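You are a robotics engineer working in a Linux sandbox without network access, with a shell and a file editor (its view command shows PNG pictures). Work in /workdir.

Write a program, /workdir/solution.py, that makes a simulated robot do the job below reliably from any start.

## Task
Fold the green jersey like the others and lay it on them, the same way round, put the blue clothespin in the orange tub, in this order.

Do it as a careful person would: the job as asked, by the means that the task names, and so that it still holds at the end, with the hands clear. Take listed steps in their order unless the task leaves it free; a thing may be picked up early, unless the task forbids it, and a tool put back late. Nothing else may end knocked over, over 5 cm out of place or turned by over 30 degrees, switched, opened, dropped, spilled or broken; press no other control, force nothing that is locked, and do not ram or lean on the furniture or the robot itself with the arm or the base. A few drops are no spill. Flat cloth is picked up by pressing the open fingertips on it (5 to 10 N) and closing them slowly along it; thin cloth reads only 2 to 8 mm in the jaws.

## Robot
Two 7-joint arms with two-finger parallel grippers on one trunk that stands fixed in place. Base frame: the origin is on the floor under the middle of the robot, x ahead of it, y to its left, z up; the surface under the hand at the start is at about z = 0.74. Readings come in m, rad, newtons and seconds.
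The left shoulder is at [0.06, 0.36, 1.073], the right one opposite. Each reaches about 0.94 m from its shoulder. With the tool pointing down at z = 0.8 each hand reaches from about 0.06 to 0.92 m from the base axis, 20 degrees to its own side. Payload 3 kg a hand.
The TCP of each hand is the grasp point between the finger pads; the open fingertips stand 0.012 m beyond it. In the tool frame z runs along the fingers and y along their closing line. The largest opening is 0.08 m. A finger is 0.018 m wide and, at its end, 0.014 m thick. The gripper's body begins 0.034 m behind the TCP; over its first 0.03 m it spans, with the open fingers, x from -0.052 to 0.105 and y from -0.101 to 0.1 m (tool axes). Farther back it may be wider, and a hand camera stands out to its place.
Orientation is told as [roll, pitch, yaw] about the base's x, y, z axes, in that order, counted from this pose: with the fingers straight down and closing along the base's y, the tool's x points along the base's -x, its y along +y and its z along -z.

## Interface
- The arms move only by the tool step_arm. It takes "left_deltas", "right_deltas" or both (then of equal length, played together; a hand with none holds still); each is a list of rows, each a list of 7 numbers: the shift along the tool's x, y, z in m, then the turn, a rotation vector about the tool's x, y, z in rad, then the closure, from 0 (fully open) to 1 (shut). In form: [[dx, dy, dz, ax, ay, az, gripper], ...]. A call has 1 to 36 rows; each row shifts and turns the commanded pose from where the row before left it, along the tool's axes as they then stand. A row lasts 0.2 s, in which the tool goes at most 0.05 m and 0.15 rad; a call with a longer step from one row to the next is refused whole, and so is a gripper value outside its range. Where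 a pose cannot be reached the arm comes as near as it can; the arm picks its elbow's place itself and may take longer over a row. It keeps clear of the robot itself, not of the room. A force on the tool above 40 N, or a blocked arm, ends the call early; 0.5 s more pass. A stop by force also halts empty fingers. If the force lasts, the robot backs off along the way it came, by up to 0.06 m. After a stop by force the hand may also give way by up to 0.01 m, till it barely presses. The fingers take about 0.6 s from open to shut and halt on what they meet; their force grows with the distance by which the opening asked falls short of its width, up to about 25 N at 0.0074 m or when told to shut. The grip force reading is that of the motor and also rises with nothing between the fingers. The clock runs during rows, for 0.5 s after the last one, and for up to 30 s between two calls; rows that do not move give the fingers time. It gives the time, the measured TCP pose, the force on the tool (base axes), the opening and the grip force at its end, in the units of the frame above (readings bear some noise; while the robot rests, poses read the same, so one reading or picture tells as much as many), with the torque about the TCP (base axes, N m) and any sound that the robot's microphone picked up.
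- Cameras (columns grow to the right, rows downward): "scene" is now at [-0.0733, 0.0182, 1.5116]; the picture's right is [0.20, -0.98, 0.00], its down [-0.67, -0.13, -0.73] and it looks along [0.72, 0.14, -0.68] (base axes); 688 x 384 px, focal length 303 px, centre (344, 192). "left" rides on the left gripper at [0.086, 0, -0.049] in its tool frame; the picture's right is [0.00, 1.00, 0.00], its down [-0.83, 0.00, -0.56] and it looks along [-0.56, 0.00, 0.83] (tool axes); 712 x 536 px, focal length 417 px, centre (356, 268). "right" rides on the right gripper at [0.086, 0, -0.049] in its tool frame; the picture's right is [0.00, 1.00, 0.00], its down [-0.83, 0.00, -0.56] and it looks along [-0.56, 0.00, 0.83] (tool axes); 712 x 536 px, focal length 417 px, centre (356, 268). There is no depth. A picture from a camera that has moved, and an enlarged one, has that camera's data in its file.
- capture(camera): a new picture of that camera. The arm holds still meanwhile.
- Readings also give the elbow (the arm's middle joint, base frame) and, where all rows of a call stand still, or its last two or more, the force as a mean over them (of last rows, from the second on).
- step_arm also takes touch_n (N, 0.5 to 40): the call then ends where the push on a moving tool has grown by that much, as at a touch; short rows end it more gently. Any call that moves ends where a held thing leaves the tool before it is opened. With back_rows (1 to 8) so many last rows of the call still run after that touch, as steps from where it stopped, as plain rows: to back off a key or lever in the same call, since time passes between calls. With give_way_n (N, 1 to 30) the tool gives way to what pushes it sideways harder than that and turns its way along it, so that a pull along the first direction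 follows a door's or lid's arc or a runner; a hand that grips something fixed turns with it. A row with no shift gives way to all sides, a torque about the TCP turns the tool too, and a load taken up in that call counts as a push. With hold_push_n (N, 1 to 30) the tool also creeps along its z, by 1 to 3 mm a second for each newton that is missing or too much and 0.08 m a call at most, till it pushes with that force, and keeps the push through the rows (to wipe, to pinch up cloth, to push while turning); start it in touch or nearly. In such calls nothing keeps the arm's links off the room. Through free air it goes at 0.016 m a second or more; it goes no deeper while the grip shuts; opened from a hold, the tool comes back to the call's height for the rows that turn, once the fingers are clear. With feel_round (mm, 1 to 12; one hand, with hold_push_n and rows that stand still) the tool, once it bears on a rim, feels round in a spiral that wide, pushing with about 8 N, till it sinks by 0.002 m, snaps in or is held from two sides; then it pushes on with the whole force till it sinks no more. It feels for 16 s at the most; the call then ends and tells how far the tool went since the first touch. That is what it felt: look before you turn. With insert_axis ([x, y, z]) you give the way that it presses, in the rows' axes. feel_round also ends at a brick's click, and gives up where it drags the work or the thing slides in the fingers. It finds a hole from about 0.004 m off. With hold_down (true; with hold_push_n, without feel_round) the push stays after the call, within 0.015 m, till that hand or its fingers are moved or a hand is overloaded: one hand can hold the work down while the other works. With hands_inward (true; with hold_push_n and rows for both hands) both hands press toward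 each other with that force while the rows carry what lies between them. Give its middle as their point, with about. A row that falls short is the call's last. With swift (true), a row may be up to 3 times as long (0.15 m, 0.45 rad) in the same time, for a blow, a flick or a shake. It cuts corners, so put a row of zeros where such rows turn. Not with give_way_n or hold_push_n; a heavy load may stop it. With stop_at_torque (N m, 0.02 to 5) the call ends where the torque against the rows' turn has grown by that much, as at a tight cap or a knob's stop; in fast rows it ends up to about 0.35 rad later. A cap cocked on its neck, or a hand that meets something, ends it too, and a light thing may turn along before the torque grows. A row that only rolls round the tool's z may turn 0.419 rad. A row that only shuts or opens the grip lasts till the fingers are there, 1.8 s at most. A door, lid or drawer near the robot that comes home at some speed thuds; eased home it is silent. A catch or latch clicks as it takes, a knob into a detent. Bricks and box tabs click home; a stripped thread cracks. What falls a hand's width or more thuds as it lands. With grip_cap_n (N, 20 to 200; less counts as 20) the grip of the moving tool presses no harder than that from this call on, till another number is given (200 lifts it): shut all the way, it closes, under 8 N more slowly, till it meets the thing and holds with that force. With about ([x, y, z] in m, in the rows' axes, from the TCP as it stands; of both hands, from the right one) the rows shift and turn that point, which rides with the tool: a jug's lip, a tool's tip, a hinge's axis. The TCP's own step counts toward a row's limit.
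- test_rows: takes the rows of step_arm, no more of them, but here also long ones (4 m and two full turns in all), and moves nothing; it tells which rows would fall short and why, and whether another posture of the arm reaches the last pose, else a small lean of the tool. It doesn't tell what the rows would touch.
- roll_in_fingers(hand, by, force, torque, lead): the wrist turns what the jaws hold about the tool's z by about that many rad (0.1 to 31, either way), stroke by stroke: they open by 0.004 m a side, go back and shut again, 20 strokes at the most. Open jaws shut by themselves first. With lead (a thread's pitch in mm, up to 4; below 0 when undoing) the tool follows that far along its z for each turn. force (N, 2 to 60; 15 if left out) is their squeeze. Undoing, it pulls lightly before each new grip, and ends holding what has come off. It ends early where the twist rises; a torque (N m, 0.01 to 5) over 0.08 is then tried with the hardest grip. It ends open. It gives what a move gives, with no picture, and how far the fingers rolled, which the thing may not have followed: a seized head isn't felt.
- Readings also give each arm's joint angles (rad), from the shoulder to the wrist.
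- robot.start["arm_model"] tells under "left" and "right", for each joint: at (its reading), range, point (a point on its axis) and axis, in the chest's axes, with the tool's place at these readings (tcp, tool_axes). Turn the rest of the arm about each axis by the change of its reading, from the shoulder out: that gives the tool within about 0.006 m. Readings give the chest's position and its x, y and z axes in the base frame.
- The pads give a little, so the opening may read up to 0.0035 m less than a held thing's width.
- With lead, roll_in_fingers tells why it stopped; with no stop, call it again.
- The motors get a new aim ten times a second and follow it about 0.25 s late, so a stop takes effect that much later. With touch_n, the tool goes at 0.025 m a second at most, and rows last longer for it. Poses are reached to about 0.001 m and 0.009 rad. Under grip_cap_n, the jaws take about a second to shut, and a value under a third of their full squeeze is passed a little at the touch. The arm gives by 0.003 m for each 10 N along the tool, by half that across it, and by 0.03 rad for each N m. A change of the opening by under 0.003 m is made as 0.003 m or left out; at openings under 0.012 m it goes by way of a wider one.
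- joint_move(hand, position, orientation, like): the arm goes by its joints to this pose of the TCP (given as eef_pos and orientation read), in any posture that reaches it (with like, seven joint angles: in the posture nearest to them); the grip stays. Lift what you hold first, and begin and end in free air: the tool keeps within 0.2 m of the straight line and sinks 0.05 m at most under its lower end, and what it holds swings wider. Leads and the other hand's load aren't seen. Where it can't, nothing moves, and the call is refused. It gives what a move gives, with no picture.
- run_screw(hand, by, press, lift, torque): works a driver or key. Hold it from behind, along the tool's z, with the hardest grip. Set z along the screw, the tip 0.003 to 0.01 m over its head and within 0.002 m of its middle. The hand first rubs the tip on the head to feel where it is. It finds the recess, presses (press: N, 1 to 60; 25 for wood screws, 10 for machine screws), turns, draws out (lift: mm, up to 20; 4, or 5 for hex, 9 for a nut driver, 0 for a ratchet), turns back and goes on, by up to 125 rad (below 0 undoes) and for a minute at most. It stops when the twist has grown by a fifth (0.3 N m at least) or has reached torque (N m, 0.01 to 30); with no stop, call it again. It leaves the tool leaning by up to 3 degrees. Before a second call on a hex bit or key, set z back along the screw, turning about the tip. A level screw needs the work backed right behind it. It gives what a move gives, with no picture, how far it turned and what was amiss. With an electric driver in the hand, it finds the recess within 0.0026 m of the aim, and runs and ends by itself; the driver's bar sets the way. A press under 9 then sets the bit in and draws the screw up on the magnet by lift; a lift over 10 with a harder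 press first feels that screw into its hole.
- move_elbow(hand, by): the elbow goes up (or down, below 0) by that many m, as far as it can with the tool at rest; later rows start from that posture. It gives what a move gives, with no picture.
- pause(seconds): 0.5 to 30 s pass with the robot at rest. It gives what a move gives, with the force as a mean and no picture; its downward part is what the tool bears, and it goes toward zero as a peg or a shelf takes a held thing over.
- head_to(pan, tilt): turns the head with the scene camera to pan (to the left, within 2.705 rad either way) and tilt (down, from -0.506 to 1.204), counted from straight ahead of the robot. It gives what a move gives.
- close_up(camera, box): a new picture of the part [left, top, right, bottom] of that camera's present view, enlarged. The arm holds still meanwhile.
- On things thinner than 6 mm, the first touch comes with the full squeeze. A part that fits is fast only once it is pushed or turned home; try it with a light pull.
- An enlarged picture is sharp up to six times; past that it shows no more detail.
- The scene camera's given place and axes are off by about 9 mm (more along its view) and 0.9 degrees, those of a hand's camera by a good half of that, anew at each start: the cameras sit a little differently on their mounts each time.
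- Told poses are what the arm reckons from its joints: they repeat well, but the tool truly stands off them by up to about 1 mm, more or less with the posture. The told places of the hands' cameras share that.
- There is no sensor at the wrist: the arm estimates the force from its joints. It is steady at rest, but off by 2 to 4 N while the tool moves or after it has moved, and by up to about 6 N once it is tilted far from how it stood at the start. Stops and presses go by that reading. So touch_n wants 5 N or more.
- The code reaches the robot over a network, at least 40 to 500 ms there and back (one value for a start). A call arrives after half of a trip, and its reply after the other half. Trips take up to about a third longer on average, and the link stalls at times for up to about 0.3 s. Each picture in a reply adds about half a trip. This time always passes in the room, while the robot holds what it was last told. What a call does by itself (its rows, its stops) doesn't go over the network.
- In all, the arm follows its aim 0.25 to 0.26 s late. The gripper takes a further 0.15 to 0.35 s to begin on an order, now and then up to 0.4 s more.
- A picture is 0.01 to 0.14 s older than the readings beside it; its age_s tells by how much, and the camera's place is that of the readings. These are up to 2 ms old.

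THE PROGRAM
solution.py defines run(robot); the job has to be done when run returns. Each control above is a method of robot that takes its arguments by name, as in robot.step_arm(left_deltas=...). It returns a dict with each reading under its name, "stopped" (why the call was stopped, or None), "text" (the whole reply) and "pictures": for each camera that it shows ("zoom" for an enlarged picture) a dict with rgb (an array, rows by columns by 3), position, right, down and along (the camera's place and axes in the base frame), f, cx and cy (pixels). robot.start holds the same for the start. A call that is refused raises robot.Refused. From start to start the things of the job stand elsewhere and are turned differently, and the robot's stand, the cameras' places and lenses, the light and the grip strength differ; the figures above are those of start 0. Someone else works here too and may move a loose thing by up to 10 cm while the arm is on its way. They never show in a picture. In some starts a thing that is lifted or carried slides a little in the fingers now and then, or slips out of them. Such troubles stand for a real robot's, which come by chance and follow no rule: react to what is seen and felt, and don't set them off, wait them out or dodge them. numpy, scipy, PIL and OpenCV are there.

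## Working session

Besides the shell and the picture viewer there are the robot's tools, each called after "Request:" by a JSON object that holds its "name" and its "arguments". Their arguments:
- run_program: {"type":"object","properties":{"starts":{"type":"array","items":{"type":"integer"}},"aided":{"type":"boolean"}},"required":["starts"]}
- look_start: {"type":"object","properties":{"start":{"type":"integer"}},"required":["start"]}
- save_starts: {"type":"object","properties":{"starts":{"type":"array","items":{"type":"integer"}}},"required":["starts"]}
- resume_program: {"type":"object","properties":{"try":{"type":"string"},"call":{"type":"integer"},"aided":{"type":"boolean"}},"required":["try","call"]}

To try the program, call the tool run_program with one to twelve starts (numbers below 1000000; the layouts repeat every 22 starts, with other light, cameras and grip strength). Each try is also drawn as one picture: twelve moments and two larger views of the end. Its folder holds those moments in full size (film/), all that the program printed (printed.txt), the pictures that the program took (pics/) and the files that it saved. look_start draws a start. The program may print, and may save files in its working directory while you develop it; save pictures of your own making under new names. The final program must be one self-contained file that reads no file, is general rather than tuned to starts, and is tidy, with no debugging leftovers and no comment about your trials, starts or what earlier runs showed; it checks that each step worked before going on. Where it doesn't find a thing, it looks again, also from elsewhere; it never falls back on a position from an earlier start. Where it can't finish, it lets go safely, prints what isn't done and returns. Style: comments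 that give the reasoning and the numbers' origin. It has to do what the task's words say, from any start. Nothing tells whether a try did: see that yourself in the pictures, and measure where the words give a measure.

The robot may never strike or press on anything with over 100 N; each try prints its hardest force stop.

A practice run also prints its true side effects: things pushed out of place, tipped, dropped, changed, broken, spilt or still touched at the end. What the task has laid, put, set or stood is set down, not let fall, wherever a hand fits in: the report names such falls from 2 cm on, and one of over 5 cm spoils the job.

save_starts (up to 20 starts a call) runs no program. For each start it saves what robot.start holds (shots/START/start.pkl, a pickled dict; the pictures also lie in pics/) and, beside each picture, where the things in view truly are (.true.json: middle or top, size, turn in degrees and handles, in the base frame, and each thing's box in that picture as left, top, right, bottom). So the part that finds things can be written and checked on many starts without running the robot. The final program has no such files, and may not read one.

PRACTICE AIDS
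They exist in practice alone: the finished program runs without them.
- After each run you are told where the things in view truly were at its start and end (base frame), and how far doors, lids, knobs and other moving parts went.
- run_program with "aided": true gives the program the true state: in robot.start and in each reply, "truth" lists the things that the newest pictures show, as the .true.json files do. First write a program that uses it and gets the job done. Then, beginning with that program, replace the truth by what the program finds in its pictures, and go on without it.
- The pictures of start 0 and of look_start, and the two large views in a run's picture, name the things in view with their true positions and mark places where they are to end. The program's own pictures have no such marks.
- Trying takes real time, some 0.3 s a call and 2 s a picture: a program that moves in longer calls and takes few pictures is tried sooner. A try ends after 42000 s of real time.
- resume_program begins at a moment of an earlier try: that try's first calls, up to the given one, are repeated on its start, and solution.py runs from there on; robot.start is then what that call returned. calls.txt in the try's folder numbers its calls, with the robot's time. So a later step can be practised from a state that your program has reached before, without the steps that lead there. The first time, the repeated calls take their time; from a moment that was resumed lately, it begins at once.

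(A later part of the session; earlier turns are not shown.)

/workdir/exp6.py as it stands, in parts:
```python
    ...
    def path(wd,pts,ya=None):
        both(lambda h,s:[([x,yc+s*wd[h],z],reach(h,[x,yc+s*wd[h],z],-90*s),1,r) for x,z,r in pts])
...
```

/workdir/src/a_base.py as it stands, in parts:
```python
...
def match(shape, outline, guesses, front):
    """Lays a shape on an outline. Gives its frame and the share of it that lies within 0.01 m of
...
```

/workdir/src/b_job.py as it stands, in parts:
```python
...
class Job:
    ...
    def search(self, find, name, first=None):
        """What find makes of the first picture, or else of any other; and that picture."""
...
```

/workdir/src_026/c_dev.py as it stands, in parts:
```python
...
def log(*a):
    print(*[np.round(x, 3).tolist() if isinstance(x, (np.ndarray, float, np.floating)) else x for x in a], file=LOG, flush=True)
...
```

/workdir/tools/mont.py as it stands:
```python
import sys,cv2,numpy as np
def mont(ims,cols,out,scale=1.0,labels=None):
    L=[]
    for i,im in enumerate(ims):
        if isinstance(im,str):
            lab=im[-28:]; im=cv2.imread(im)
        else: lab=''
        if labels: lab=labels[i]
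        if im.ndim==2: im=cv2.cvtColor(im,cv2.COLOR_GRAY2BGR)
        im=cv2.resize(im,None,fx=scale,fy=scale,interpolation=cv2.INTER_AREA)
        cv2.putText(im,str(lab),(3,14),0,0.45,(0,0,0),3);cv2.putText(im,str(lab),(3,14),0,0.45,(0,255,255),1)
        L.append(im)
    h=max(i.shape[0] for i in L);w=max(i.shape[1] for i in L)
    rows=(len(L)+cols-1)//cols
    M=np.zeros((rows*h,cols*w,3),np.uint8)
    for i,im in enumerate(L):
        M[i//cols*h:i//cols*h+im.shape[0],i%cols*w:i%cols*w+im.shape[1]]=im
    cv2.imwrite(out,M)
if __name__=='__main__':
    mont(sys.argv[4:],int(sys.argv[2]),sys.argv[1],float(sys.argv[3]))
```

View /workdir/view/b.png

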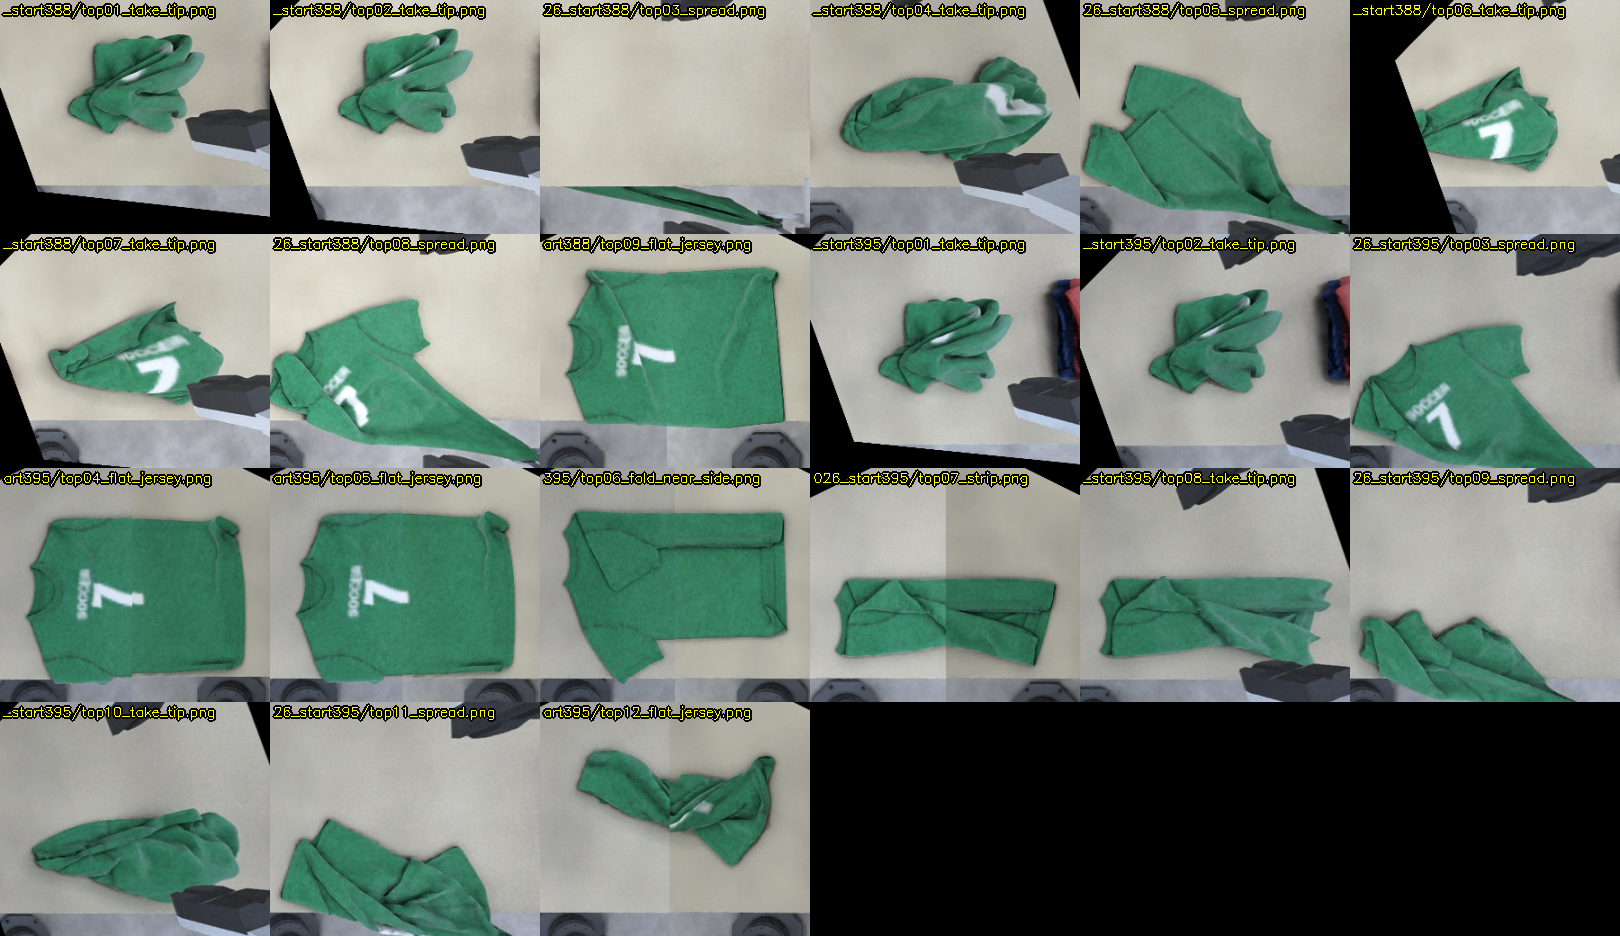

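```bash
cd /workdir; f() { sed 's/real [0-9]* //; s/q\[[^]]*\]//g; s/!! None.*//' | cut -c1-${1:-210}; }; echo 388; grep -n "spread\|catch_corner\|lowest\|   J" runs/026_start388/log.txt | head -24 | f; echo 394; grep -n "spread" runs/026_start394/log.txt | head -5 | f;  echo 395; grep -n "fold_near_side" runs/026_start395/log.txt | f; echo 383;  grep -n "fold_near_side" runs/026_start383/log.txt | f; echo 389;  grep -n "fold_near_side" runs/026_start389/log.txt | f
```

```text
388
57:   J {'own_corners': [[0.743, -0.226, 0.746], [0.752, -0.174, 0.742], [0.807, -0.214, 0.741], [0.736, -0.049, 0.747]], 'neck': [0.811, -0.136, 0.742], 'top_z': 0.82, 'lies_open': 0.2}
60:   J {'own_corners': [[0.743, -0.226, 0.746], [0.752, -0.174, 0.742], [0.807, -0.214, 0.741], [0.736, -0.049, 0.747]], 'neck': [0.811, -0.136, 0.742], 'top_z': 0.82, 'lies_open': 0.2}
63:#42 spread/take_diagonal head_to  t 62.4
64:#43 _caught/catch_corner   t 67.0 | l n19 [0.662, 0.0399, 1.4803] F[0.5, -0.6, 0.5] gap 0.0034  | r n19 [0.661, -0.2594, 1.0403] F[1.2, 1.6, -0.7] gap 0.066 
65:#44 _lowest/lowest_corner capture right t None
66:#45 _lowest/lowest_corner capture scene t None
67:#46 lowest_corner/scene close_up scene t None
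68:   lowest [0.639, -0.005, 0.945] breadth 0.047 true [0.639, -0.006, 0.944]
69:#47 _caught/catch_corner   t 70.8 | l n12 [0.6628, 0.04, 1.4795] F[0.1, 0.7, 0.4] gap 0.0033 
70:#48 _lowest/lowest_corner capture right t None
71:#49 _lowest/lowest_corner capture scene t None
72:#50 lowest_corner/scene close_up scene t None
73:   lowest [0.626, 0.033, 0.929] breadth 0.033 true [0.625, 0.027, 0.931]
74:#51 _caught/catch_corner   t 73.5 | r n5 [0.627, -0.0553, 0.9739] F[0.8, 0.1, 0.2] gap 0.066 
75:#52 _lowest/lowest_corner capture right t None
76:#53 _lowest/lowest_corner capture scene t None
77:#54 lowest_corner/scene close_up scene t None
78:   lowest [0.628, 0.035, 0.934] breadth 0.036 true [0.626, 0.028, 0.932]
79:#55 _caught/catch_corner   t 76.7 | r n4 [0.6272, 0.0421, 0.9521] F[-0.3, 2.1, -0.6] gap 0.0 
80:#56 _caught/catch_corner   t 78.7 | r n4 [0.6273, -0.0922, 0.9883] F[0.7, 2.3, 0.1] gap 0.0646 
81:#57 _caught/catch_corner   t 81.7 | l n12 [0.6628, 0.0399, 1.4798] F[2.4, -0.1, 0.6] gap 0.0033 
82:#58 _lowest/lowest_corner capture right t None
83:#59 _lowest/lowest_corner capture scene t None
84:#60 lowest_corner/scene close_up scene t None
394
72:#50 spread/take_diagonal head_to  t 84.2
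85:#60 fold_and_lay/spread   t 98.4 | l n10 [0.72, 0.1408, 1.1406] F[1.7, 0.6, -0.1] gap 0.0034  | r n10 [0.72, -0.2717, 1.1398] F[1.0, -0.3, -1.8] gap 0.0022 
86:#61 fold_and_lay/spread   t 102.8 | l n18 [0.5046, 0.1708, 0.8014] F[1.3, 0.3, 0.4] gap 0.0034  | r n18 [0.5063, -0.302, 0.7998] F[1.8, 1.2, -2.2] gap 0.0022 
87:#62 fold_and_lay/spread   t 106.6 | l n13 [0.6898, 0.1749, 1.0498] F[0.8, 1.2, 0.5] gap 0.08 
88:#63 fold_and_lay/spread capture left t None
395
126:#91 fold_near_side/pinch   t 198.2 | l n11 [0.5418, 0.102, 0.7549] F[-1.1, 1.8, 12.0] gap 0.0398  | r n11 [0.6329, -0.2316, 0.7547] F[-1.6, -1.8, 7.4] gap 0.0398 
127:#92 fold_near_side/pinch   t 205.2 | l n3 [0.542, 0.102, 0.7549] F[-0.9, -0.8, 9.6] gap 0.0042  | r n3 [0.6334, -0.2314, 0.7547] F[0.7, -1.4, 7.9] gap 0.0045 
128:#93 fold_and_lay/fold_near_side   t 210.5 | l n18 [0.6366, 0.102, 0.7717] F[1.2, -0.2, 0.1] gap 0.0042  | r n18 [0.5424, -0.2316, 0.7665] F[-1.0, 1.9, -0.3] gap 0.0045 
129:#94 fold_near_side/release   t 217.2 | l n5 [0.6719, 0.1027, 0.831] F[-1.9, -0.8, -1.3] gap 0.0302  | r n5 [0.5773, -0.2314, 0.825] F[-0.2, 0.4, -1.3] gap 0.0305 
130:#95 fold_near_side/wipe   t 220.3 | l n11 [0.6862, 0.1023, 0.8198] F[-0.2, 0.5, -0.4] gap 0.0101 
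383
114:#82 fold_near_side/pinch   t 162.9 | l n11 [0.5427, 0.1049, 0.7547] F[-3.1, 1.3, 10.8] gap 0.0403  | r n11 [0.6268, -0.2269, 0.7538] F[0.0, -1.7, 5.7] gap 0.04 
115:#83 fold_near_side/pinch   t 170.2 | l n3 [0.5434, 0.1048, 0.7547] F[-2.7, 1.1, 9.4] gap 0.0045  | r n3 [0.6279, -0.227, 0.7544] F[1.9, -1.1, 6.5] gap 0.0039 
116:#84 fold_and_lay/fold_near_side   t 175.2 | l n18 [0.6316, 0.1056, 0.7716] F[-1.2, -0.9, -0.2] gap 0.0031  | r n18 [0.5451, -0.2271, 0.7657] F[1.9, -1.1, 2.1] gap 0.0039 
117:#85 fold_near_side/release   t 177.4 | l n5 [0.666, 0.1059, 0.8317] F[-0.9, -0.3, 1.9] gap 0.03  | r n5 [0.5797, -0.227, 0.8257] F[0.6, -0.4, 0.6] gap 0.0297 
118:#86 fold_near_side/wipe   t 180.3 | l n11 [0.6821, 0.1053, 0.8178] F[0.4, 0.4, -1.4] gap 0.0098 
389
113:#81 fold_near_side/pinch   t 154.2 | l n11 [0.5398, 0.073, 0.7547] F[-1.5, 0.5, 8.4] gap 0.04  | r n11 [0.6307, -0.2666, 0.7538] F[-1.5, 2.1, 6.0] gap 0.0394 
114:#82 fold_near_side/pinch   t 156.9 | l n3 [0.5403, 0.0729, 0.7547] F[-1.4, -0.9, 9.3] gap 0.0023  | r n3 [0.6309, -0.266, 0.7541] F[-0.7, 1.6, 6.2] gap 0.0043 
116:#84 fold_near_side/pinch   t 165.4 | l n5 [0.5473, 0.072, 0.7548] F[-0.5, 0.6, 8.7] gap 0.0483 
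117:#85 fold_near_side/pinch   t 168.4 | l n3 [0.5477, 0.0714, 0.7546] F[-1.1, 0.9, 11.2] gap 0.0035 
118:#86 fold_and_lay/fold_near_side   t 173.4 | l n18 [0.6314, 0.0765, 0.7725] F[0.4, -0.9, 0.7] gap 0.0035  | r n18 [0.5468, -0.2634, 0.766] F[-1.4, 1.7, -0.5] gap 0.0043 
119:#87 fold_near_side/release   t 175.5 | l n5 [0.666, 0.0769, 0.8317] F[-0.8, -0.6, 1.0] gap 0.0305  | r n5 [0.5812, -0.2638, 0.8256] F[-0.3, 0.3, -1.6] gap 0.0303 
120:#88 fold_near_side/wipe   t 178.3 | l n11 [0.6815, 0.076, 0.819] F[0.3, -0.7, -0.3] gap 0.0105 
```

```bash
cd /workdir; grep -n "^#\(38\|39\|40\|41\|42\|43\|44\|45\|46\|47\|48\) " runs/026_start387/log.txt | cut -c1-260;  grep -n "^#\(18[5-9]\|19[0-9]\|20[0-9]\) " runs/026_start387/log.txt | sed 's/real [0-9]* //' | cut -c1-190; echo; for s in 376 374 389; do grep -h "take_bundle\|lay_on_pile" runs/026_start$s/log.txt | sed 's/real [0-9]* //; s/q\[[^]]*\]//g; s/F\[[^]]*\]//g; s/!! None.*//' | cut -c1-170 | tail -n +3 | head -6; done
```

```text
59:#38 carry/take   real 3 t 58.9 | r n3 [0.7206, -0.0182, 0.7963] F[-0.7, -1.2, 1.0] gap 0.0479 q[0.5, 1.0, -0.0, 1.3, 0.0, 0.9, -1.0]
60:#39 carry/take   real 6 t 61.1 | r n4 [0.7189, -0.0172, 0.7557] F[-0.3, -1.1, 0.1] gap 0.0448 q[0.5, 1.0, -0.0, 1.3, 0.0, 0.8, -1.0]
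61:#40 carry/take   real 6 t 63.0 | r n1 [0.7189, -0.0172, 0.7557] F[-0.3, -1.1, 0.2] gap 0.0163 q[0.5, 1.0, -0.0, 1.3, 0.0, 0.8, -1.0]
62:#41 clear_table/carry   real 30 t 69.9 | r n31 [0.541, -0.712, 0.7556] F[0.0, -0.3, 1.7] gap 0.0163 q[-0.5, 0.7, -0.1, 2.0, 0.2, 0.5, -2.3] !! stopped in row 31 (right hand): the force on the tool passed its limit at 40 N (the readings are from after the st
64:#42 carry/let_go   real 5 t 70.9 | r n2 [0.555, -0.712, 0.7654] F[0.3, -1.2, 0.0] gap 0.0163 q[-0.5, 0.7, -0.2, 2.0, 0.2, 0.5, -2.2] !! None ['stops so far: 1, the hardest at 40 N']
65:#43 carry/let_go   real 4 t 71.8 | r n1 [0.555, -0.7118, 0.7564] F[-0.6, -1.4, 0.6] gap 0.0163 q[-0.5, 0.7, -0.1, 2.0, 0.2, 0.5, -2.2] !! None ['stops so far: 1, the hardest at 40 N']
66:#44 let_go/release   real 7 t 73.4 | l n3 [0.5498, 0.4002, 1.2301] F[-0.5, 0.9, -0.5] gap 0.0448 q[0.2, -0.2, -0.2, 1.9, -0.0, 1.5, -0.0] !! None ['stops so far: 1, the hardest at 40 N']
67:#45 let_go/release   real 5 t 74.9 | r n3 [0.5548, -0.7117, 0.8157] F[-1.3, -1.8, -1.0] gap 0.0452 q[-0.4, 0.6, -0.2, 2.0, 0.2, 0.6, -2.2] !! None ['stops so far: 1, the hardest at 40 N']
68:#46 inspect/look   real 12 t 79.9 | r n22 [0.5448, -0.6645, 0.8997] F[-0.6, -2.5, -1.0] gap 0.0783 q[0.3, 0.5, -0.8, 2.1, 0.5, 0.8, 0.7] !! None ['stops so far: 1, the hardest at 40 N']
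69:#47 inspect/look capture right real 2 t None
71:#48 inspect/look   real 2 t 80.8 | r n1 [0.5586, -0.6773, 0.8998] F[-1.8, -1.8, -0.5] gap 0.0783 q[0.2, 0.5, -0.8, 2.0, 0.5, 0.8, 0.7] !! None ['stops so far: 1, the hardest at 40 N']
242:#185 drag_pile/press   t 368.5 | r n2 [0.5599, -0.3222, 0.8018] F[-1.5, -1.6, 14.8] gap 0.0798 q[2.2, -0.6, -2.3, 2.4, -1.2, 0.3, 0.3] !! None ['stops so far: 1, the hardest at 40 N']
243:#186 return_pile/drag_pile   t 376.4 | r n36 [0.7769, -0.7123, 0.8015] F[-2.6, 2.6, 11.0] gap 0.0794 q[2.3, -1.2, -2.5, 1.2, -0.8, 0.8, 0.3] !! None ['stops so far: 1, the hardest at 40 
244:#187 return_pile/drag_pile   t 378.4 | r n7 [0.7929, -0.7392, 0.8018] F[-2.8, 1.6, 8.4] gap 0.0794 q[2.3, -1.3, -2.5, 0.9, -0.8, 0.9, 0.3] !! None ['stops so far: 1, the hardest at 40 N'
245:#188 drag_pile/release   t 379.6 | r n3 [0.7926, -0.741, 0.8596] F[-0.7, -2.5, -2.3] gap 0.0802 q[2.3, -1.2, -2.4, 1.0, -0.8, 1.0, 0.3] !! None ['stops so far: 1, the hardest at 40 N']
246:#189 side_view/look   t 381.2 | r n5 [0.7355, -0.6973, 1.0499] F[-0.4, -2.4, -0.5] gap 0.0802 q[2.2, -0.9, -2.3, 1.0, -0.7, 1.5, 0.3] !! None ['stops so far: 1, the hardest at 40 N']
247:#190 side_view/look capture right t None
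252:#191 _fold/snap head_to  t 382.5
253:#192 _fold/snap close_up scene t None
254:#193 inspect/look   t 384.6 | r n7 [0.5826, -0.847, 0.9406] F[-1.0, -1.8, 0.7] gap 0.0802 q[1.9, -0.8, -2.4, 1.4, -0.5, 1.1, 0.9] !! None ['stops so far: 1, the hardest at 40 N']
255:#194 inspect/look capture right t None
257:#195 carry/take   t 385.8 | r n3 [0.541, -0.9065, 0.8194] F[-0.5, -2.4, -0.2] gap 0.049 q[1.8, -1.0, -2.5, 1.4, -0.7, 1.0, 0.9] !! None ['stops so far: 1, the hardest at 40 N']
258:#196 carry/take   t 388.0 | r n4 [0.5398, -0.9075, 0.7771] F[-1.2, -2.0, 0.2] gap 0.0361 q[1.8, -1.1, -2.5, 1.3, -0.7, 0.9, 0.9] !! None ['stops so far: 1, the hardest at 40 N']
259:#197 carry/take   t 390.0 | r n1 [0.5396, -0.908, 0.7783] F[-0.2, -2.8, 2.5] gap 0.0034 q[1.8, -1.1, -2.5, 1.4, -0.7, 0.9, 0.9] !! None ['stops so far: 1, the hardest at 40 N']
260:#198 return_tub/carry   t 396.0 | r n30 [0.6086, -0.1934, 0.81] F[-1.1, -2.3, -0.3] gap 0.0027 q[2.9, -0.6, -2.6, 2.1, -0.6, 0.6, 2.1] !! None ['right hand out of reach, approached as fa
262:#199 carry/let_go   t 396.9 | r n2 [0.6083, -0.1938, 0.8191] F[-1.0, -0.9, -1.7] gap 0.0027 q[2.8, -0.6, -2.6, 2.1, -0.5, 0.6, 2.1] !! None ['stops so far: 1, the hardest at 40 N']
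263:#200 carry/let_go   t 398.3 | r n2 [0.6087, -0.1951, 0.7994] F[-0.8, -2.3, -1.3] gap 0.0027 q[2.8, -0.6, -2.6, 2.1, -0.6, 0.6, 2.1] !! None ['right hand out of reach, approached as far a
265:#201 let_go/release   t 400.1 | l n3 [0.5511, 0.4003, 1.2302] F[-0.7, -0.1, 0.9] gap 0.0448 q[0.1, -0.2, -0.2, 1.9, -0.0, 1.5, -0.1] !! None ['stops so far: 1, the hardest at 40 N']
266:#202 let_go/release   t 401.6 | r n3 [0.6086, -0.1951, 0.8589] F[-0.7, -2.3, 0.1] gap 0.0448 q[2.7, -0.5, -2.4, 2.1, -0.5, 0.7, 2.1] !! None ['stops so far: 1, the hardest at 40 N']
267:#203 inspect/look   t 406.6 | r n22 [0.664, -0.2454, 0.9403] F[-0.6, -2.0, -0.8] gap 0.0779 q[2.2, -0.9, -1.8, 1.9, -1.0, 1.2, -1.0] !! None ['stops so far: 1, the hardest at 40 N']
268:#204 inspect/look capture right t None
270:#205 carry/take   t 408.1 | r n4 [0.6051, -0.1918, 0.8178] F[-0.2, -1.4, 0.0] gap 0.0376 q[2.4, -1.0, -2.0, 2.0, -1.2, 1.0, -0.8] !! None ['stops so far: 1, the hardest at 40 N']
271:#206 carry/take   t 410.2 | r n4 [0.6052, -0.1923, 0.7782] F[-1.2, -1.8, 0.3] gap 0.0376 q[2.4, -1.1, -2.1, 2.0, -1.2, 0.9, -0.8] !! None ['stops so far: 1, the hardest at 40 N']
272:#207 carry/take   t 412.0 | r n1 [0.6048, -0.1925, 0.7794] F[-0.2, -1.3, 2.5] gap 0.003 q[2.4, -1.1, -2.1, 2.0, -1.3, 0.9, -0.7] !! None ['stops so far: 1, the hardest at 40 N']
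273:#208 return_tub/carry   t 414.1 | r n8 [0.6101, -0.1684, 0.7787] F[-1.6, -2.4, 3.7] gap 0.003 q[2.5, -1.1, -2.1, 2.0, -1.3, 0.9, -0.7] !! None ['stops so far: 1, the hardest at 40 N']
274:#209 carry/release   t 415.7 | r n3 [0.6106, -0.1691, 0.8363] F[-0.9, -2.2, -0.8] gap 0.0361 q[2.4, -1.0, -2.0, 2.0, -1.1, 1.0, -0.8] !! None ['stops so far: 1, the hardest at 40 N']

#122 take_bundle/pinch   t 304.2 | l n9 [0.7219, -0.0562, 0.76]  gap 0.0648  | r n9 [0.5701, -0.046, 0.7619]  gap 0.0637 
#123 take_bundle/pinch   t 311.4 | l n3 [0.7218, -0.0566, 0.7605]  gap 0.007  | r n3 [0.5699, -0.0448, 0.7623]  gap 0.0081 
#124 lay_on_pile/through   t 315.1 | l n12 [0.7119, 0.018, 0.9922]  gap 0.007  | r n12 [0.5808, -0.0517, 0.9963]  gap 0.0076 
#125 lay_on_pile/through   t 319.4 | l n16 [0.4815, -0.246, 0.9952]  gap 0.0065  | r n16 [0.5504, -0.3886, 0.9934]  gap 0.007 
#126 lay_on_pile/through   t 324.0 | l n18 [0.6422, -0.1694, 0.8114]  gap 0.0065  | r n18 [0.7126, -0.3135, 0.8121]  gap 0.007 
#127 lay_on_pile/release   t 326.6 | l n5 [0.6871, -0.1484, 0.8707]  gap 0.0405  | r n5 [0.7581, -0.2922, 0.8711]  gap 0.04 
#123 take_bundle/pinch   t 236.7 | l n8 [0.7036, -0.0058, 0.7589]  gap 0.064  | r n8 [0.5431, -0.0088, 0.7605]  gap 0.0643 
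#124 take_bundle/pinch   t 239.9 | l n3 [0.705, -0.0054, 0.7594]  gap 0.0086  | r n3 [0.5434, -0.0073, 0.7611]  gap 0.008 
#125 lay_on_pile/through   t 242.9 | l n12 [0.6961, 0.066, 0.9981]  gap 0.0083  | r n12 [0.5555, -0.0163, 0.9993]  gap 0.0074 
#126 lay_on_pile/through   t 247.0 | l n16 [0.4644, -0.2202, 0.9984]  gap 0.0077  | r n16 [0.5435, -0.3675, 1.0007]  gap 0.0067 
#127 lay_on_pile/through   t 251.2 | l n18 [0.6307, -0.1417, 0.811]  gap 0.0077  | r n18 [0.7111, -0.2902, 0.8109]  gap 0.007 
#128 lay_on_pile/release   t 253.2 | l n5 [0.6762, -0.1201, 0.8698]  gap 0.0397  | r n5 [0.756, -0.2699, 0.8705]  gap 0.04 
#124 take_bundle/pinch   t 270.1 | l n9 [0.6786, -0.0398, 0.7592]  gap 0.0654  | r n9 [0.5256, -0.0505, 0.7603]  gap 0.0627 
#125 take_bundle/pinch   t 273.8 | l n3 [0.68, -0.0395, 0.7604]  gap 0.0067  | r n3 [0.5261, -0.0485, 0.7614]  gap 0.0109 
#126 lay_on_pile/through   t 276.9 | l n12 [0.6682, 0.0275, 0.9886]  gap 0.0064  | r n12 [0.5367, -0.0558, 0.9889]  gap 0.0101 
#127 lay_on_pile/through   t 280.7 | l n16 [0.4757, -0.2439, 0.9904]  gap 0.0063  | r n16 [0.5538, -0.383, 0.9904]  gap 0.0093 
#128 lay_on_pile/through   t 285.1 | l n18 [0.631, -0.1683, 0.8114]  gap 0.0064  | r n18 [0.7083, -0.3102, 0.8101]  gap 0.0095 
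#129 lay_on_pile/release   t 291.5 | l n5 [0.6757, -0.1477, 0.8707]  gap 0.0403  | r n5 [0.7533, -0.2873, 0.8701]  gap 0.0395 
```

```bash
cd /workdir; for d in runs/026_*; do echo $d $(grep -h "^   strip" $d/log.txt | head -1 | sed 's/np.float64//' | cut -c10-160) $(grep -h "^   table_edge" $d/log.txt | head -1|cut -c15-); done; grep -n "lowest\|spread\|CATCH" runs/026_start388/log.txt | sed 's/real [0-9]* //; s/q\[[^]]*\]//g; s/!! None.*//' | cut -c1-200 | grep -v capture | grep -v close_up| sed -n 5,14p; python3 tools/mont.py view/b.png 4 1.3 runs/026_start395/top0[67]*.png runs/026_start389/top0[67]*.png  runs/026_start383/top0[67]*.png runs/026_start376/top0[67]*.png; cat tools/hangs.py | head -30; cat tools/pics.py
```

```text
runs/026_start374 (F(0.626,-0.152 90.0), [[-0.102, 0.104], [-0.1, 0.1], [-0.1, 0.102]], (0.49)) 0.509
runs/026_start376 (F(0.632,-0.242 89.4), [[-0.1, 0.104], [-0.096, 0.098], [-0.096, 0.098]], (0.489)) 0.517
runs/026_start378 (F(0.628,-0.238 89.0), [[-0.102, 0.108], [-0.102, 0.102], [-0.101, 0.101]], (0.493)) 0.511
runs/026_start380 (F(0.629,-0.286 88.1), [[-0.1, 0.102], [-0.101, 0.101], [-0.101, 0.103]], (0.492)) None
runs/026_start381 (F(0.633,-0.242 90.0), [[-0.105, 0.108], [-0.101, 0.102], [-0.101, 0.104]], (0.486)) 0.516
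runs/026_start383 (F(0.633,-0.248 89.4), [[-0.106, 0.11], [-0.104, 0.106], [-0.104, 0.106]], (0.489)) 0.515
runs/026_start385 (F(0.618,-0.207 81.7), [[-0.1, 0.104], [-0.102, 0.101], [-0.098, 0.099]], (0.494)) 0.514
runs/026_start387 (F(0.615,-0.348 88.4), [[-0.104, 0.108], [-0.1, 0.102], [-0.105, 0.101]], (0.492)) 0.505
runs/026_start388 (F(0.677,-0.241 89.0), [[-0.098, 0.102], [-0.099, 0.099], [-0.098, 0.102]], (0.488)) 0.564
runs/026_start389 (F(0.627,-0.276 90.3), [[-0.101, 0.105], [-0.098, 0.098], [-0.093, 0.089]], (0.494)) 0.513
runs/026_start394 (F(0.667,-0.346 88.7), [[-0.103, 0.111], [-0.102, 0.102], [-0.1, 0.102]], (0.493)) 0.556
runs/026_start395 0.513
85:   lowest [0.661, 0.058, 0.918] breadth 0.042 true [0.65, 0.077, 0.919]
90:   lowest [0.65, 0.051, 0.917] breadth 0.046 true [0.645, 0.069, 0.918]
92:CATCH right 0.545 gap 2.7 hem corners from lower/upper [np.float64(0.02), np.float64(0.01)]
93:#66 fold_and_lay/spread   t 90.7 | l n10 [0.7214, 0.2251, 1.1404] F[0.3, -0.6, 1.1] gap 0.0034  | r n10 [0.721, -0.2354, 1.1392] F[-0.2, 2.2, 0.2] gap 0.0027 
94:#67 fold_and_lay/spread   t 95.0 | l n18 [0.5136, 0.2538, 0.8004] F[0.4, -1.9, -0.1] gap 0.0033  | r n18 [0.5146, -0.266, 0.8006] F[-1.2, 1.7, 1.6] gap 0.0027 
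95:#68 fold_and_lay/spread   t 98.5 | l n12 [0.6895, 0.2358, 1.0498] F[-0.6, -0.4, 1.1] gap 0.0795 
114:#83 spread/take_diagonal head_to  t 135.5
119:   lowest [0.694, 0.017, 0.952] breadth 0.107 true [0.713, 0.01, 0.951]
124:   lowest [0.681, 0.032, 0.945] breadth 0.12 true [0.703, 0.004, 0.946]
129:   lowest [0.689, 0.036, 0.955] breadth 0.136 true [0.702, 0.002, 0.946]
import sys,glob,json,cv2,numpy as np
sys.path.insert(0,'tools'); from mont import mont
ims=[];labs=[];C=8
for s in sys.argv[2:]:
    d=f'runs/{sys.argv[1]}_start{s}'; sel=[]
    for f in sorted(glob.glob(f'{d}/pics/*_scene.png'))[1:]:
        n=int(f.split('/')[-1][:3]); cam=[g for g in glob.glob(f'{d}/pics/{n-1:03d}_*.png') if 'zoom' not in g and 'scene' not in g]
        if not cam: continue
        side=cam[0].split('_')[-1][:-4]
        if not(sel and sel[-1][1]==side and n-sel[-1][3]<14): sel.append([cam[0],side,n,n])
        sel[-1][3]=n
    for c,side,n,_ in sel[:C]: ims.append(cv2.imread(c)[:,170:540]); labs.append(f'{s} {n-1} {side}')
    while len(ims)%C: ims.append(np.zeros((536,370,3),np.uint8)); labs.append('')
mont(ims,C,'view/a.png',0.5,labs)
import glob,sys; sys.path.insert(0,'/workdir'); import lib
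def pics(run, who, hand):
    "all pictures of this hand taken by a caller, with the log line's index"
    L=open(f'/workdir/runs/{run}/log.txt').read().split('\n'); F=sorted(glob.glob(f'/workdir/runs/{run}/pics/*_{hand}.png'), key=lambda f:int(f.split('/')[-1].split('_')[0]))
    C=[(i,l) for i,l in enumerate(L) if f'capture {hand}' in l]
    return [(i,f) for (i,l),f in zip(C,F[1:]) if who in l]
```

View /workdir/view/b.png

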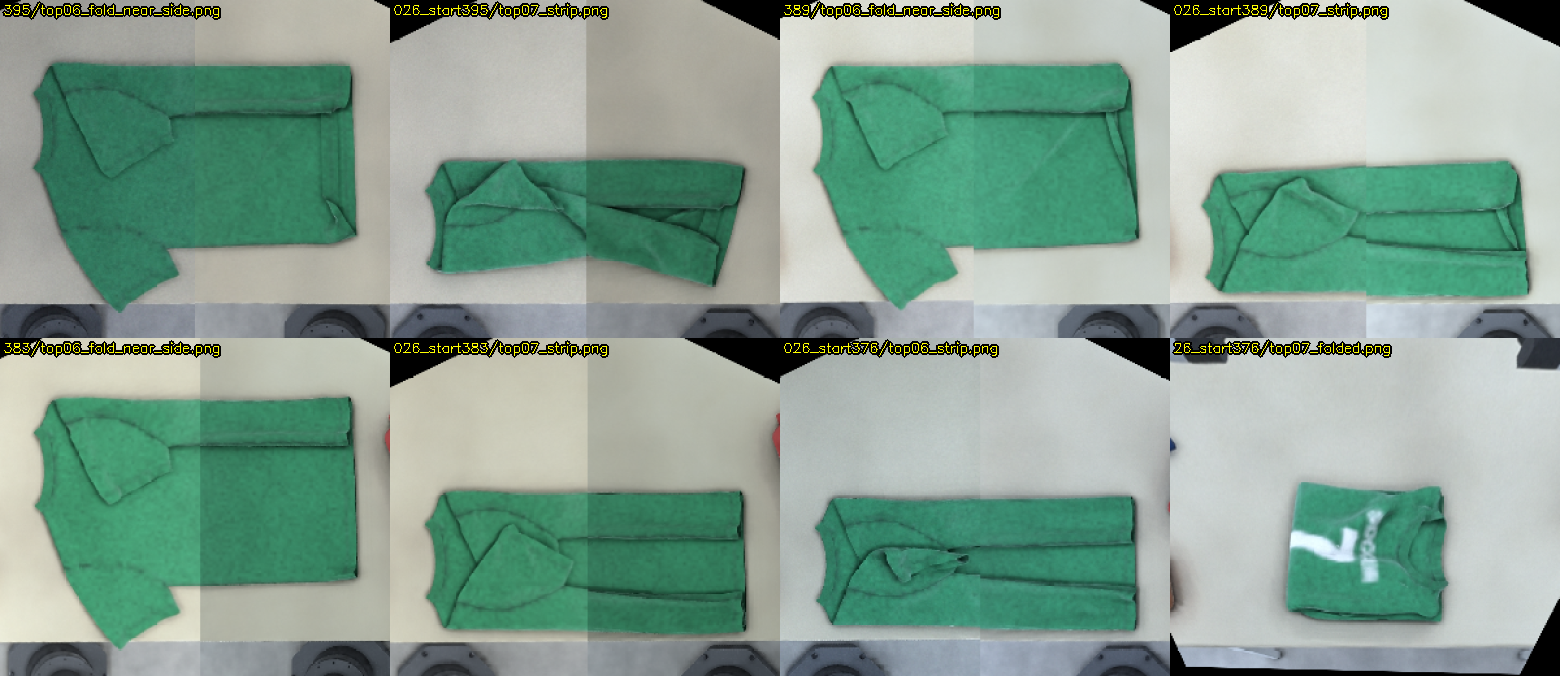

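```bash
cd /workdir; for d in runs/026_*; do echo $d $(grep -o "real [0-9]*" $d/log.txt | awk '{s+=$2} END {print s/60 " min"}'); done; python3 - <<'EOF'
import re,glob,collections
T=collections.Counter()
for d in glob.glob('runs/026_*'):
    if d[-3:] in('388','395'): continue
    for l in open(d+'/log.txt'):
        m=re.match(r'#\d+ (\S+) .*?real (\d+)',l)
        if m: T[m[1]]+=int(m[2])/600
print([(k,round(v,1)) for k,v in T.most_common(22)])
EOF
python3 tools/hangs.py 026 395 388
```

```text
runs/026_start374 89.45 min
runs/026_start376 111.583 min
runs/026_start378 98.8667 min
runs/026_start380 108.767 min
runs/026_start381 109.283 min
runs/026_start383 98.7 min
runs/026_start385 96.8667 min
runs/026_start387 109.833 min
runs/026_start388 155.883 min
runs/026_start389 108.45 min
runs/026_start394 105.7 min
runs/026_start395 122.233 min
[('lay_on_pile/through', 9.2), ('_caught/catch_corner', 6.3), ('fold_and_lay/spread', 6.2), ('take_shoulders/pinch', 5.7), ('drag_pile/press', 5.3), ('fold_near_side/pinch', 5.2), ('spread/pinch', 5.2), ('take_tip/pinch', 4.9), ('take_bundle/pinch', 4.8), ('return_pile/drag_pile', 4.6), ('fold_in_half/through', 4.5), ('turn_over/pinch', 3.9), ('fold_and_lay/fold_near_side', 3.0), ('turn_over/lay_away', 2.5), ('fold_in_half/release', 2.5), ('lay_on_pile/release', 2.5), ('lay_away/release', 2.2), ('hold_up/lay_away', 2.1), ('spread/hold_up', 2.0), ('fold_near_side/release', 1.7), ('fold_far_side/turn_over', 1.6), ('inspect/look', 1.3)]
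```

View /workdir/view/a.png

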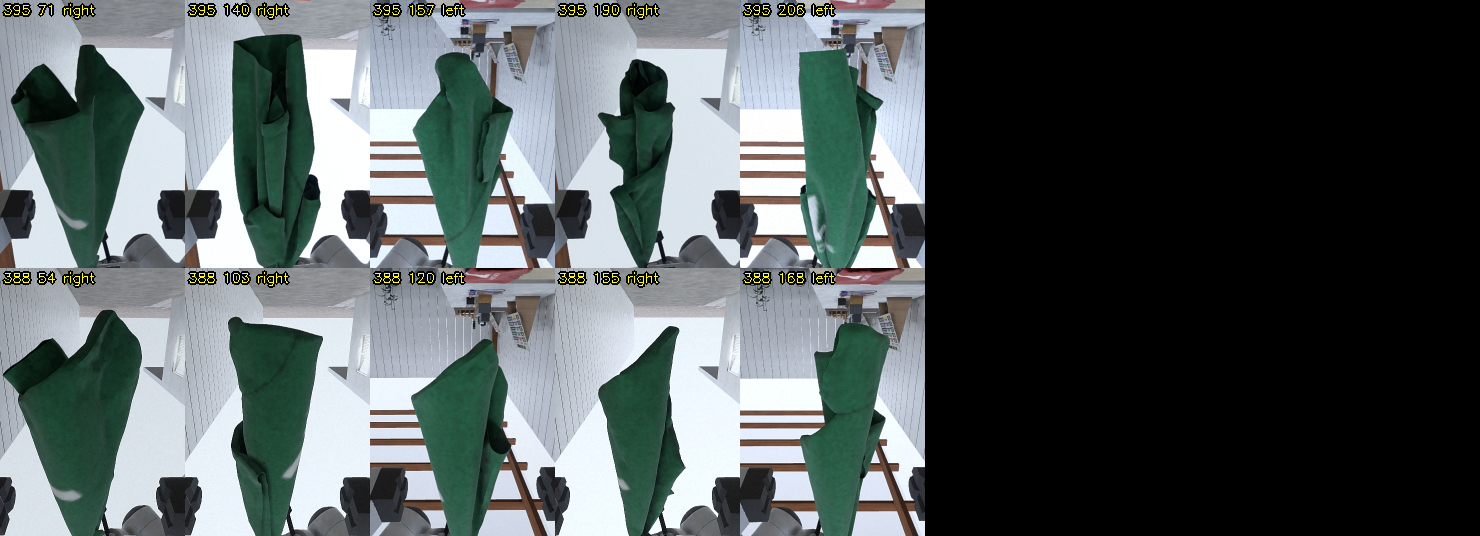

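```bash
cd /workdir; python3 - <<'EOF'
import glob,cv2,sys
sys.path.insert(0,'tools'); from mont import mont
ims=[];labs=[]
for R in ('023','026'):
  for d in sorted(glob.glob(f'runs/{R}_*')):
    for f in sorted(glob.glob(d+'/top*_strip.png'))[:1]:
        im=cv2.imread(f); ims.append(im[90:250,10:200]); 
        g=[l for l in open(d+'/log.txt') if 'fold_and_lay/fold_near_side' in l][0]
        import re
        labs.append(d[-3:]+' '+re.search(r'gap (\S+)',g)[1])
mont(ims,6,'view/b.png',1.4,labs)
EOF
```

```text
(no output)
```

View /workdir/view/b.png

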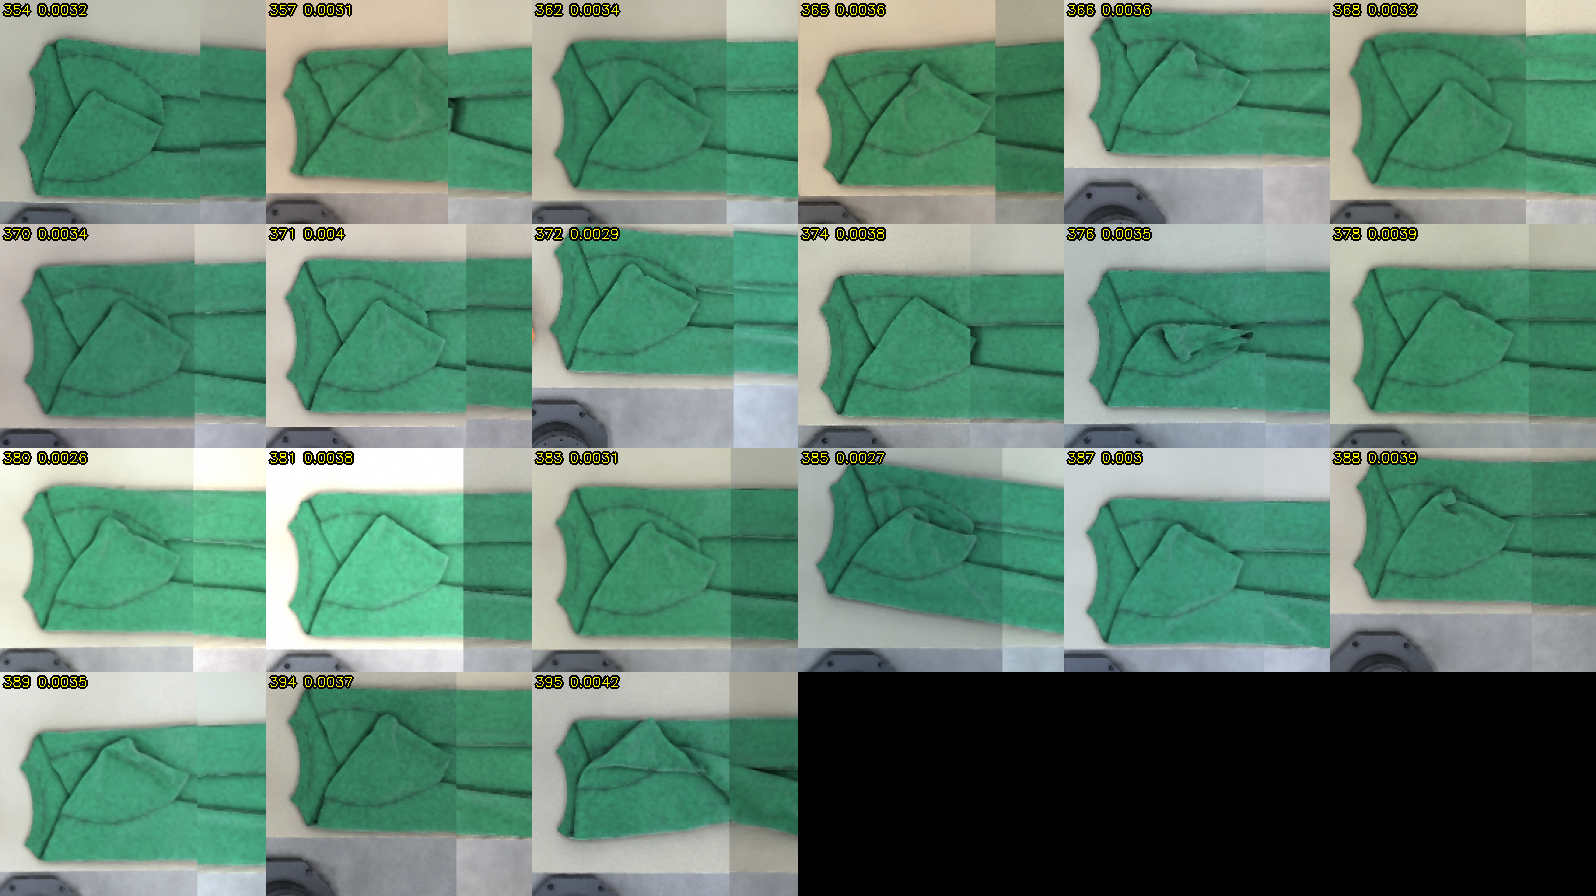

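```bash
cd /workdir; grep -n "wipe('left'" src_0*/b_job.py runs/0[12]*_start*/solution.py | sed 's/_start[0-9]*//' | sort -u | cut -c1-170 | head -20; for d in runs/026_*; do echo $d $(grep -B1 "^FLAWS the second" $d/log.txt | head -1 | grep -o "top_z': [0-9.]*") $(grep "fold_near_side/wipe" $d/log.txt | head -1| grep -o "real [0-9]*") $(grep -B3 "^BUNDLE" $d/log.txt | grep -o "top_z': [0-9.]*"); done; for R in 016 017 018 019 020 021 022 023; do echo $R $(grep -h "FLAWS the second" runs/${R}_*/log.txt 2>/dev/null| sed 's/.*\[//; s/,//g' | awk '{printf "%d ", ($2-$1)*1000}'); done
```

```text
runs/015/solution.py:1310:        self.arms.wipe('left', at[:2] - [0.055, 0], at[:2] + [0.05, 0], 0.769, opening=0.01)
runs/019/solution.py:1078:        self.arms.wipe('left', cuff - [0.055, 0], cuff + [0.05, 0], TABLE + 0.029, opening=0.01)
runs/020/solution.py:1078:        self.arms.wipe('left', cuff - [0.055, 0], cuff + [0.05, 0], TABLE + 0.029, opening=0.01)
runs/021/solution.py:1094:        self.arms.wipe('left', cuff - [0.055, 0], cuff + [0.05, 0], TABLE + 0.029, opening=0.01)
runs/022/solution.py:1108:        self.arms.wipe('left', cuff - [0.055, 0], cuff + [0.05, 0], TABLE + 0.029, opening=0.01)
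runs/023/solution.py:1155:        self.arms.wipe('left', cuff - [0.055, 0], cuff + [0.05, 0], TABLE + 0.029, opening=0.01)
runs/024/solution.py:1230:        self.arms.wipe('left', cuff - [0.055, 0], cuff + [0.05, 0], TABLE + 0.029, opening=0.01)
runs/025/solution.py:1230:        self.arms.wipe('left', cuff - [0.055, 0], cuff + [0.05, 0], TABLE + 0.029, opening=0.01)
runs/026/solution.py:1233:        self.arms.wipe('left', cuff - [0.055, 0], cuff + [0.05, 0], TABLE + 0.029, opening=0.01)
src_019/b_job.py:545:        self.arms.wipe('left', cuff - [0.055, 0], cuff + [0.05, 0], TABLE + 0.029, opening=0.01)
src_022/b_job.py:559:        self.arms.wipe('left', cuff - [0.055, 0], cuff + [0.05, 0], TABLE + 0.029, opening=0.01)
src_023/b_job.py:589:        self.arms.wipe('left', cuff - [0.055, 0], cuff + [0.05, 0], TABLE + 0.029, opening=0.01)
src_026/b_job.py:612:        self.arms.wipe('left', cuff - [0.055, 0], cuff + [0.05, 0], TABLE + 0.029, opening=0.01)
runs/026_start374 top_z': 0.762 real 47 top_z': 0.776
runs/026_start376 top_z': 0.776 real 48 top_z': 0.782
runs/026_start378 top_z': 0.761 real 46 top_z': 0.776
runs/026_start380 top_z': 0.763 real 63 top_z': 0.778
runs/026_start381 top_z': 0.762 real 62 top_z': 0.778
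runs/026_start383 top_z': 0.761 real 38 top_z': 0.774
runs/026_start385 top_z': 0.772 real 52 top_z': 0.779
runs/026_start387 top_z': 0.762 real 42 top_z': 0.777
runs/026_start388 top_z': 0.767 real 35 top_z': 0.782
runs/026_start389 top_z': 0.767 real 65 top_z': 0.802
runs/026_start394 top_z': 0.763 real 71 top_z': 0.774
runs/026_start395 top_z': 0.778 real 69
016
017
018
019 2 -20 -14 6 -8 -10 -2 -9 -18 8
020
021
022 2 -14 -49 8 0 -13 -12 -12 5 -13 0
023 20 -30 -14 -22 -8 -12 -16 -8 14
```

```bash
cd /workdir; python3 - <<'EOF'
import glob,re,numpy as np,ast
rows=[]
for d in sorted(glob.glob('runs/02[236]_*')):
    L=[l for l in open(d+'/log.txt') if l.startswith(('LAID','PILE laid'))]
    out=[]
    for a,b in list(zip(L[::2],L[1::2]))[-2:]:
        m=re.match(r'LAID (\[.*?\]) (\S+) (\[.*?\]) (\[.*?\])',a); mu=ast.literal_eval(m[1]); 
        r=re.search(r"\('red ', (\[.*?\]), (\S+?)\)",b); g=re.search(r'green (\[.*?\])',b)
        if not r: continue
        R=np.array(ast.literal_eval(r[1])[:2]); y=np.radians(float(r[2])); G=np.array(ast.literal_eval(g[1])[:2])
        ax=np.array([[np.sin(y),-np.cos(y)],[np.cos(y),np.sin(y)]]); t=ax@(G-R)
        f=re.match(r'PILE laid F\((\S+),(\S+) (\S+)',b)
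        gy=float(f[3])+float(m[2])-float(r[2])
        out.append((np.round(np.array(mu)*1000).astype(int).tolist(), np.round(t*1000).astype(int).tolist(), round(gy,1)))
    if out: print(d[-3:], 'measured',out[0][0],'true',out[0][1],out[0][2],'after return true',out[-1][1],out[-1][2])
EOF
```

```text
330 measured [5, 8] true [9, 4] 0.1 after return true [9, 7] -2.1
333 measured [3, -7] true [7, -13] -1.5 after return true [10, -12] -1.8
337 measured [7, -4] true [12, -13] -0.2 after return true [18, -12] -2.6
341 measured [5, 10] true [7, 7] -1.7 after return true [9, 9] -2.1
342 measured [10, -1] true [9, -8] 2.0 after return true [11, -8] 2.8
347 measured [5, 0] true [6, -7] 0.5 after return true [7, -4] -0.2
348 measured [-3, 75] true [1, 85] -5.5 after return true [1, 87] -6.5
354 measured [-6, 6] true [1, 4] -7.6 after return true [2, 6] -8.9
365 measured [-23, -4] true [8, -6] 6.8 after return true [13, -5] 5.1
370 measured [-2, -5] true [-1, -12] 4.3 after return true [-1, -12] 4.3
374 measured [-5, 10] true [-2, 5] -1.5 after return true [-2, 6] -2.4
376 measured [8, 23] true [13, 15] 6.0 after return true [15, 17] 6.6
378 measured [-2, 6] true [0, 1] -1.6 after return true [2, 4] -0.6
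380 measured [-2, 9] true [-1, 3] 1.7 after return true [2, 4] 1.5
381 measured [-3, 6] true [-2, 0] 0.6 after return true [4, 0] 0.7
383 measured [-2, 9] true [-2, 4] 1.0 after return true [3, 7] 3.0
385 measured [-5, 1] true [2, -6] -0.2 after return true [3, -4] 0.5
387 measured [-5, 7] true [-3, -2] -6.1 after return true [1, 3] -2.8
388 measured [-1, 2] true [1, -8] 1.6 after return true [8, -8] 0.9
389 measured [2, 12] true [6, 7] -0.9 after return true [9, 7] 0.8
394 measured [-4, 11] true [-1, -1] -3.5 after return true [0, -1] -0.3
```

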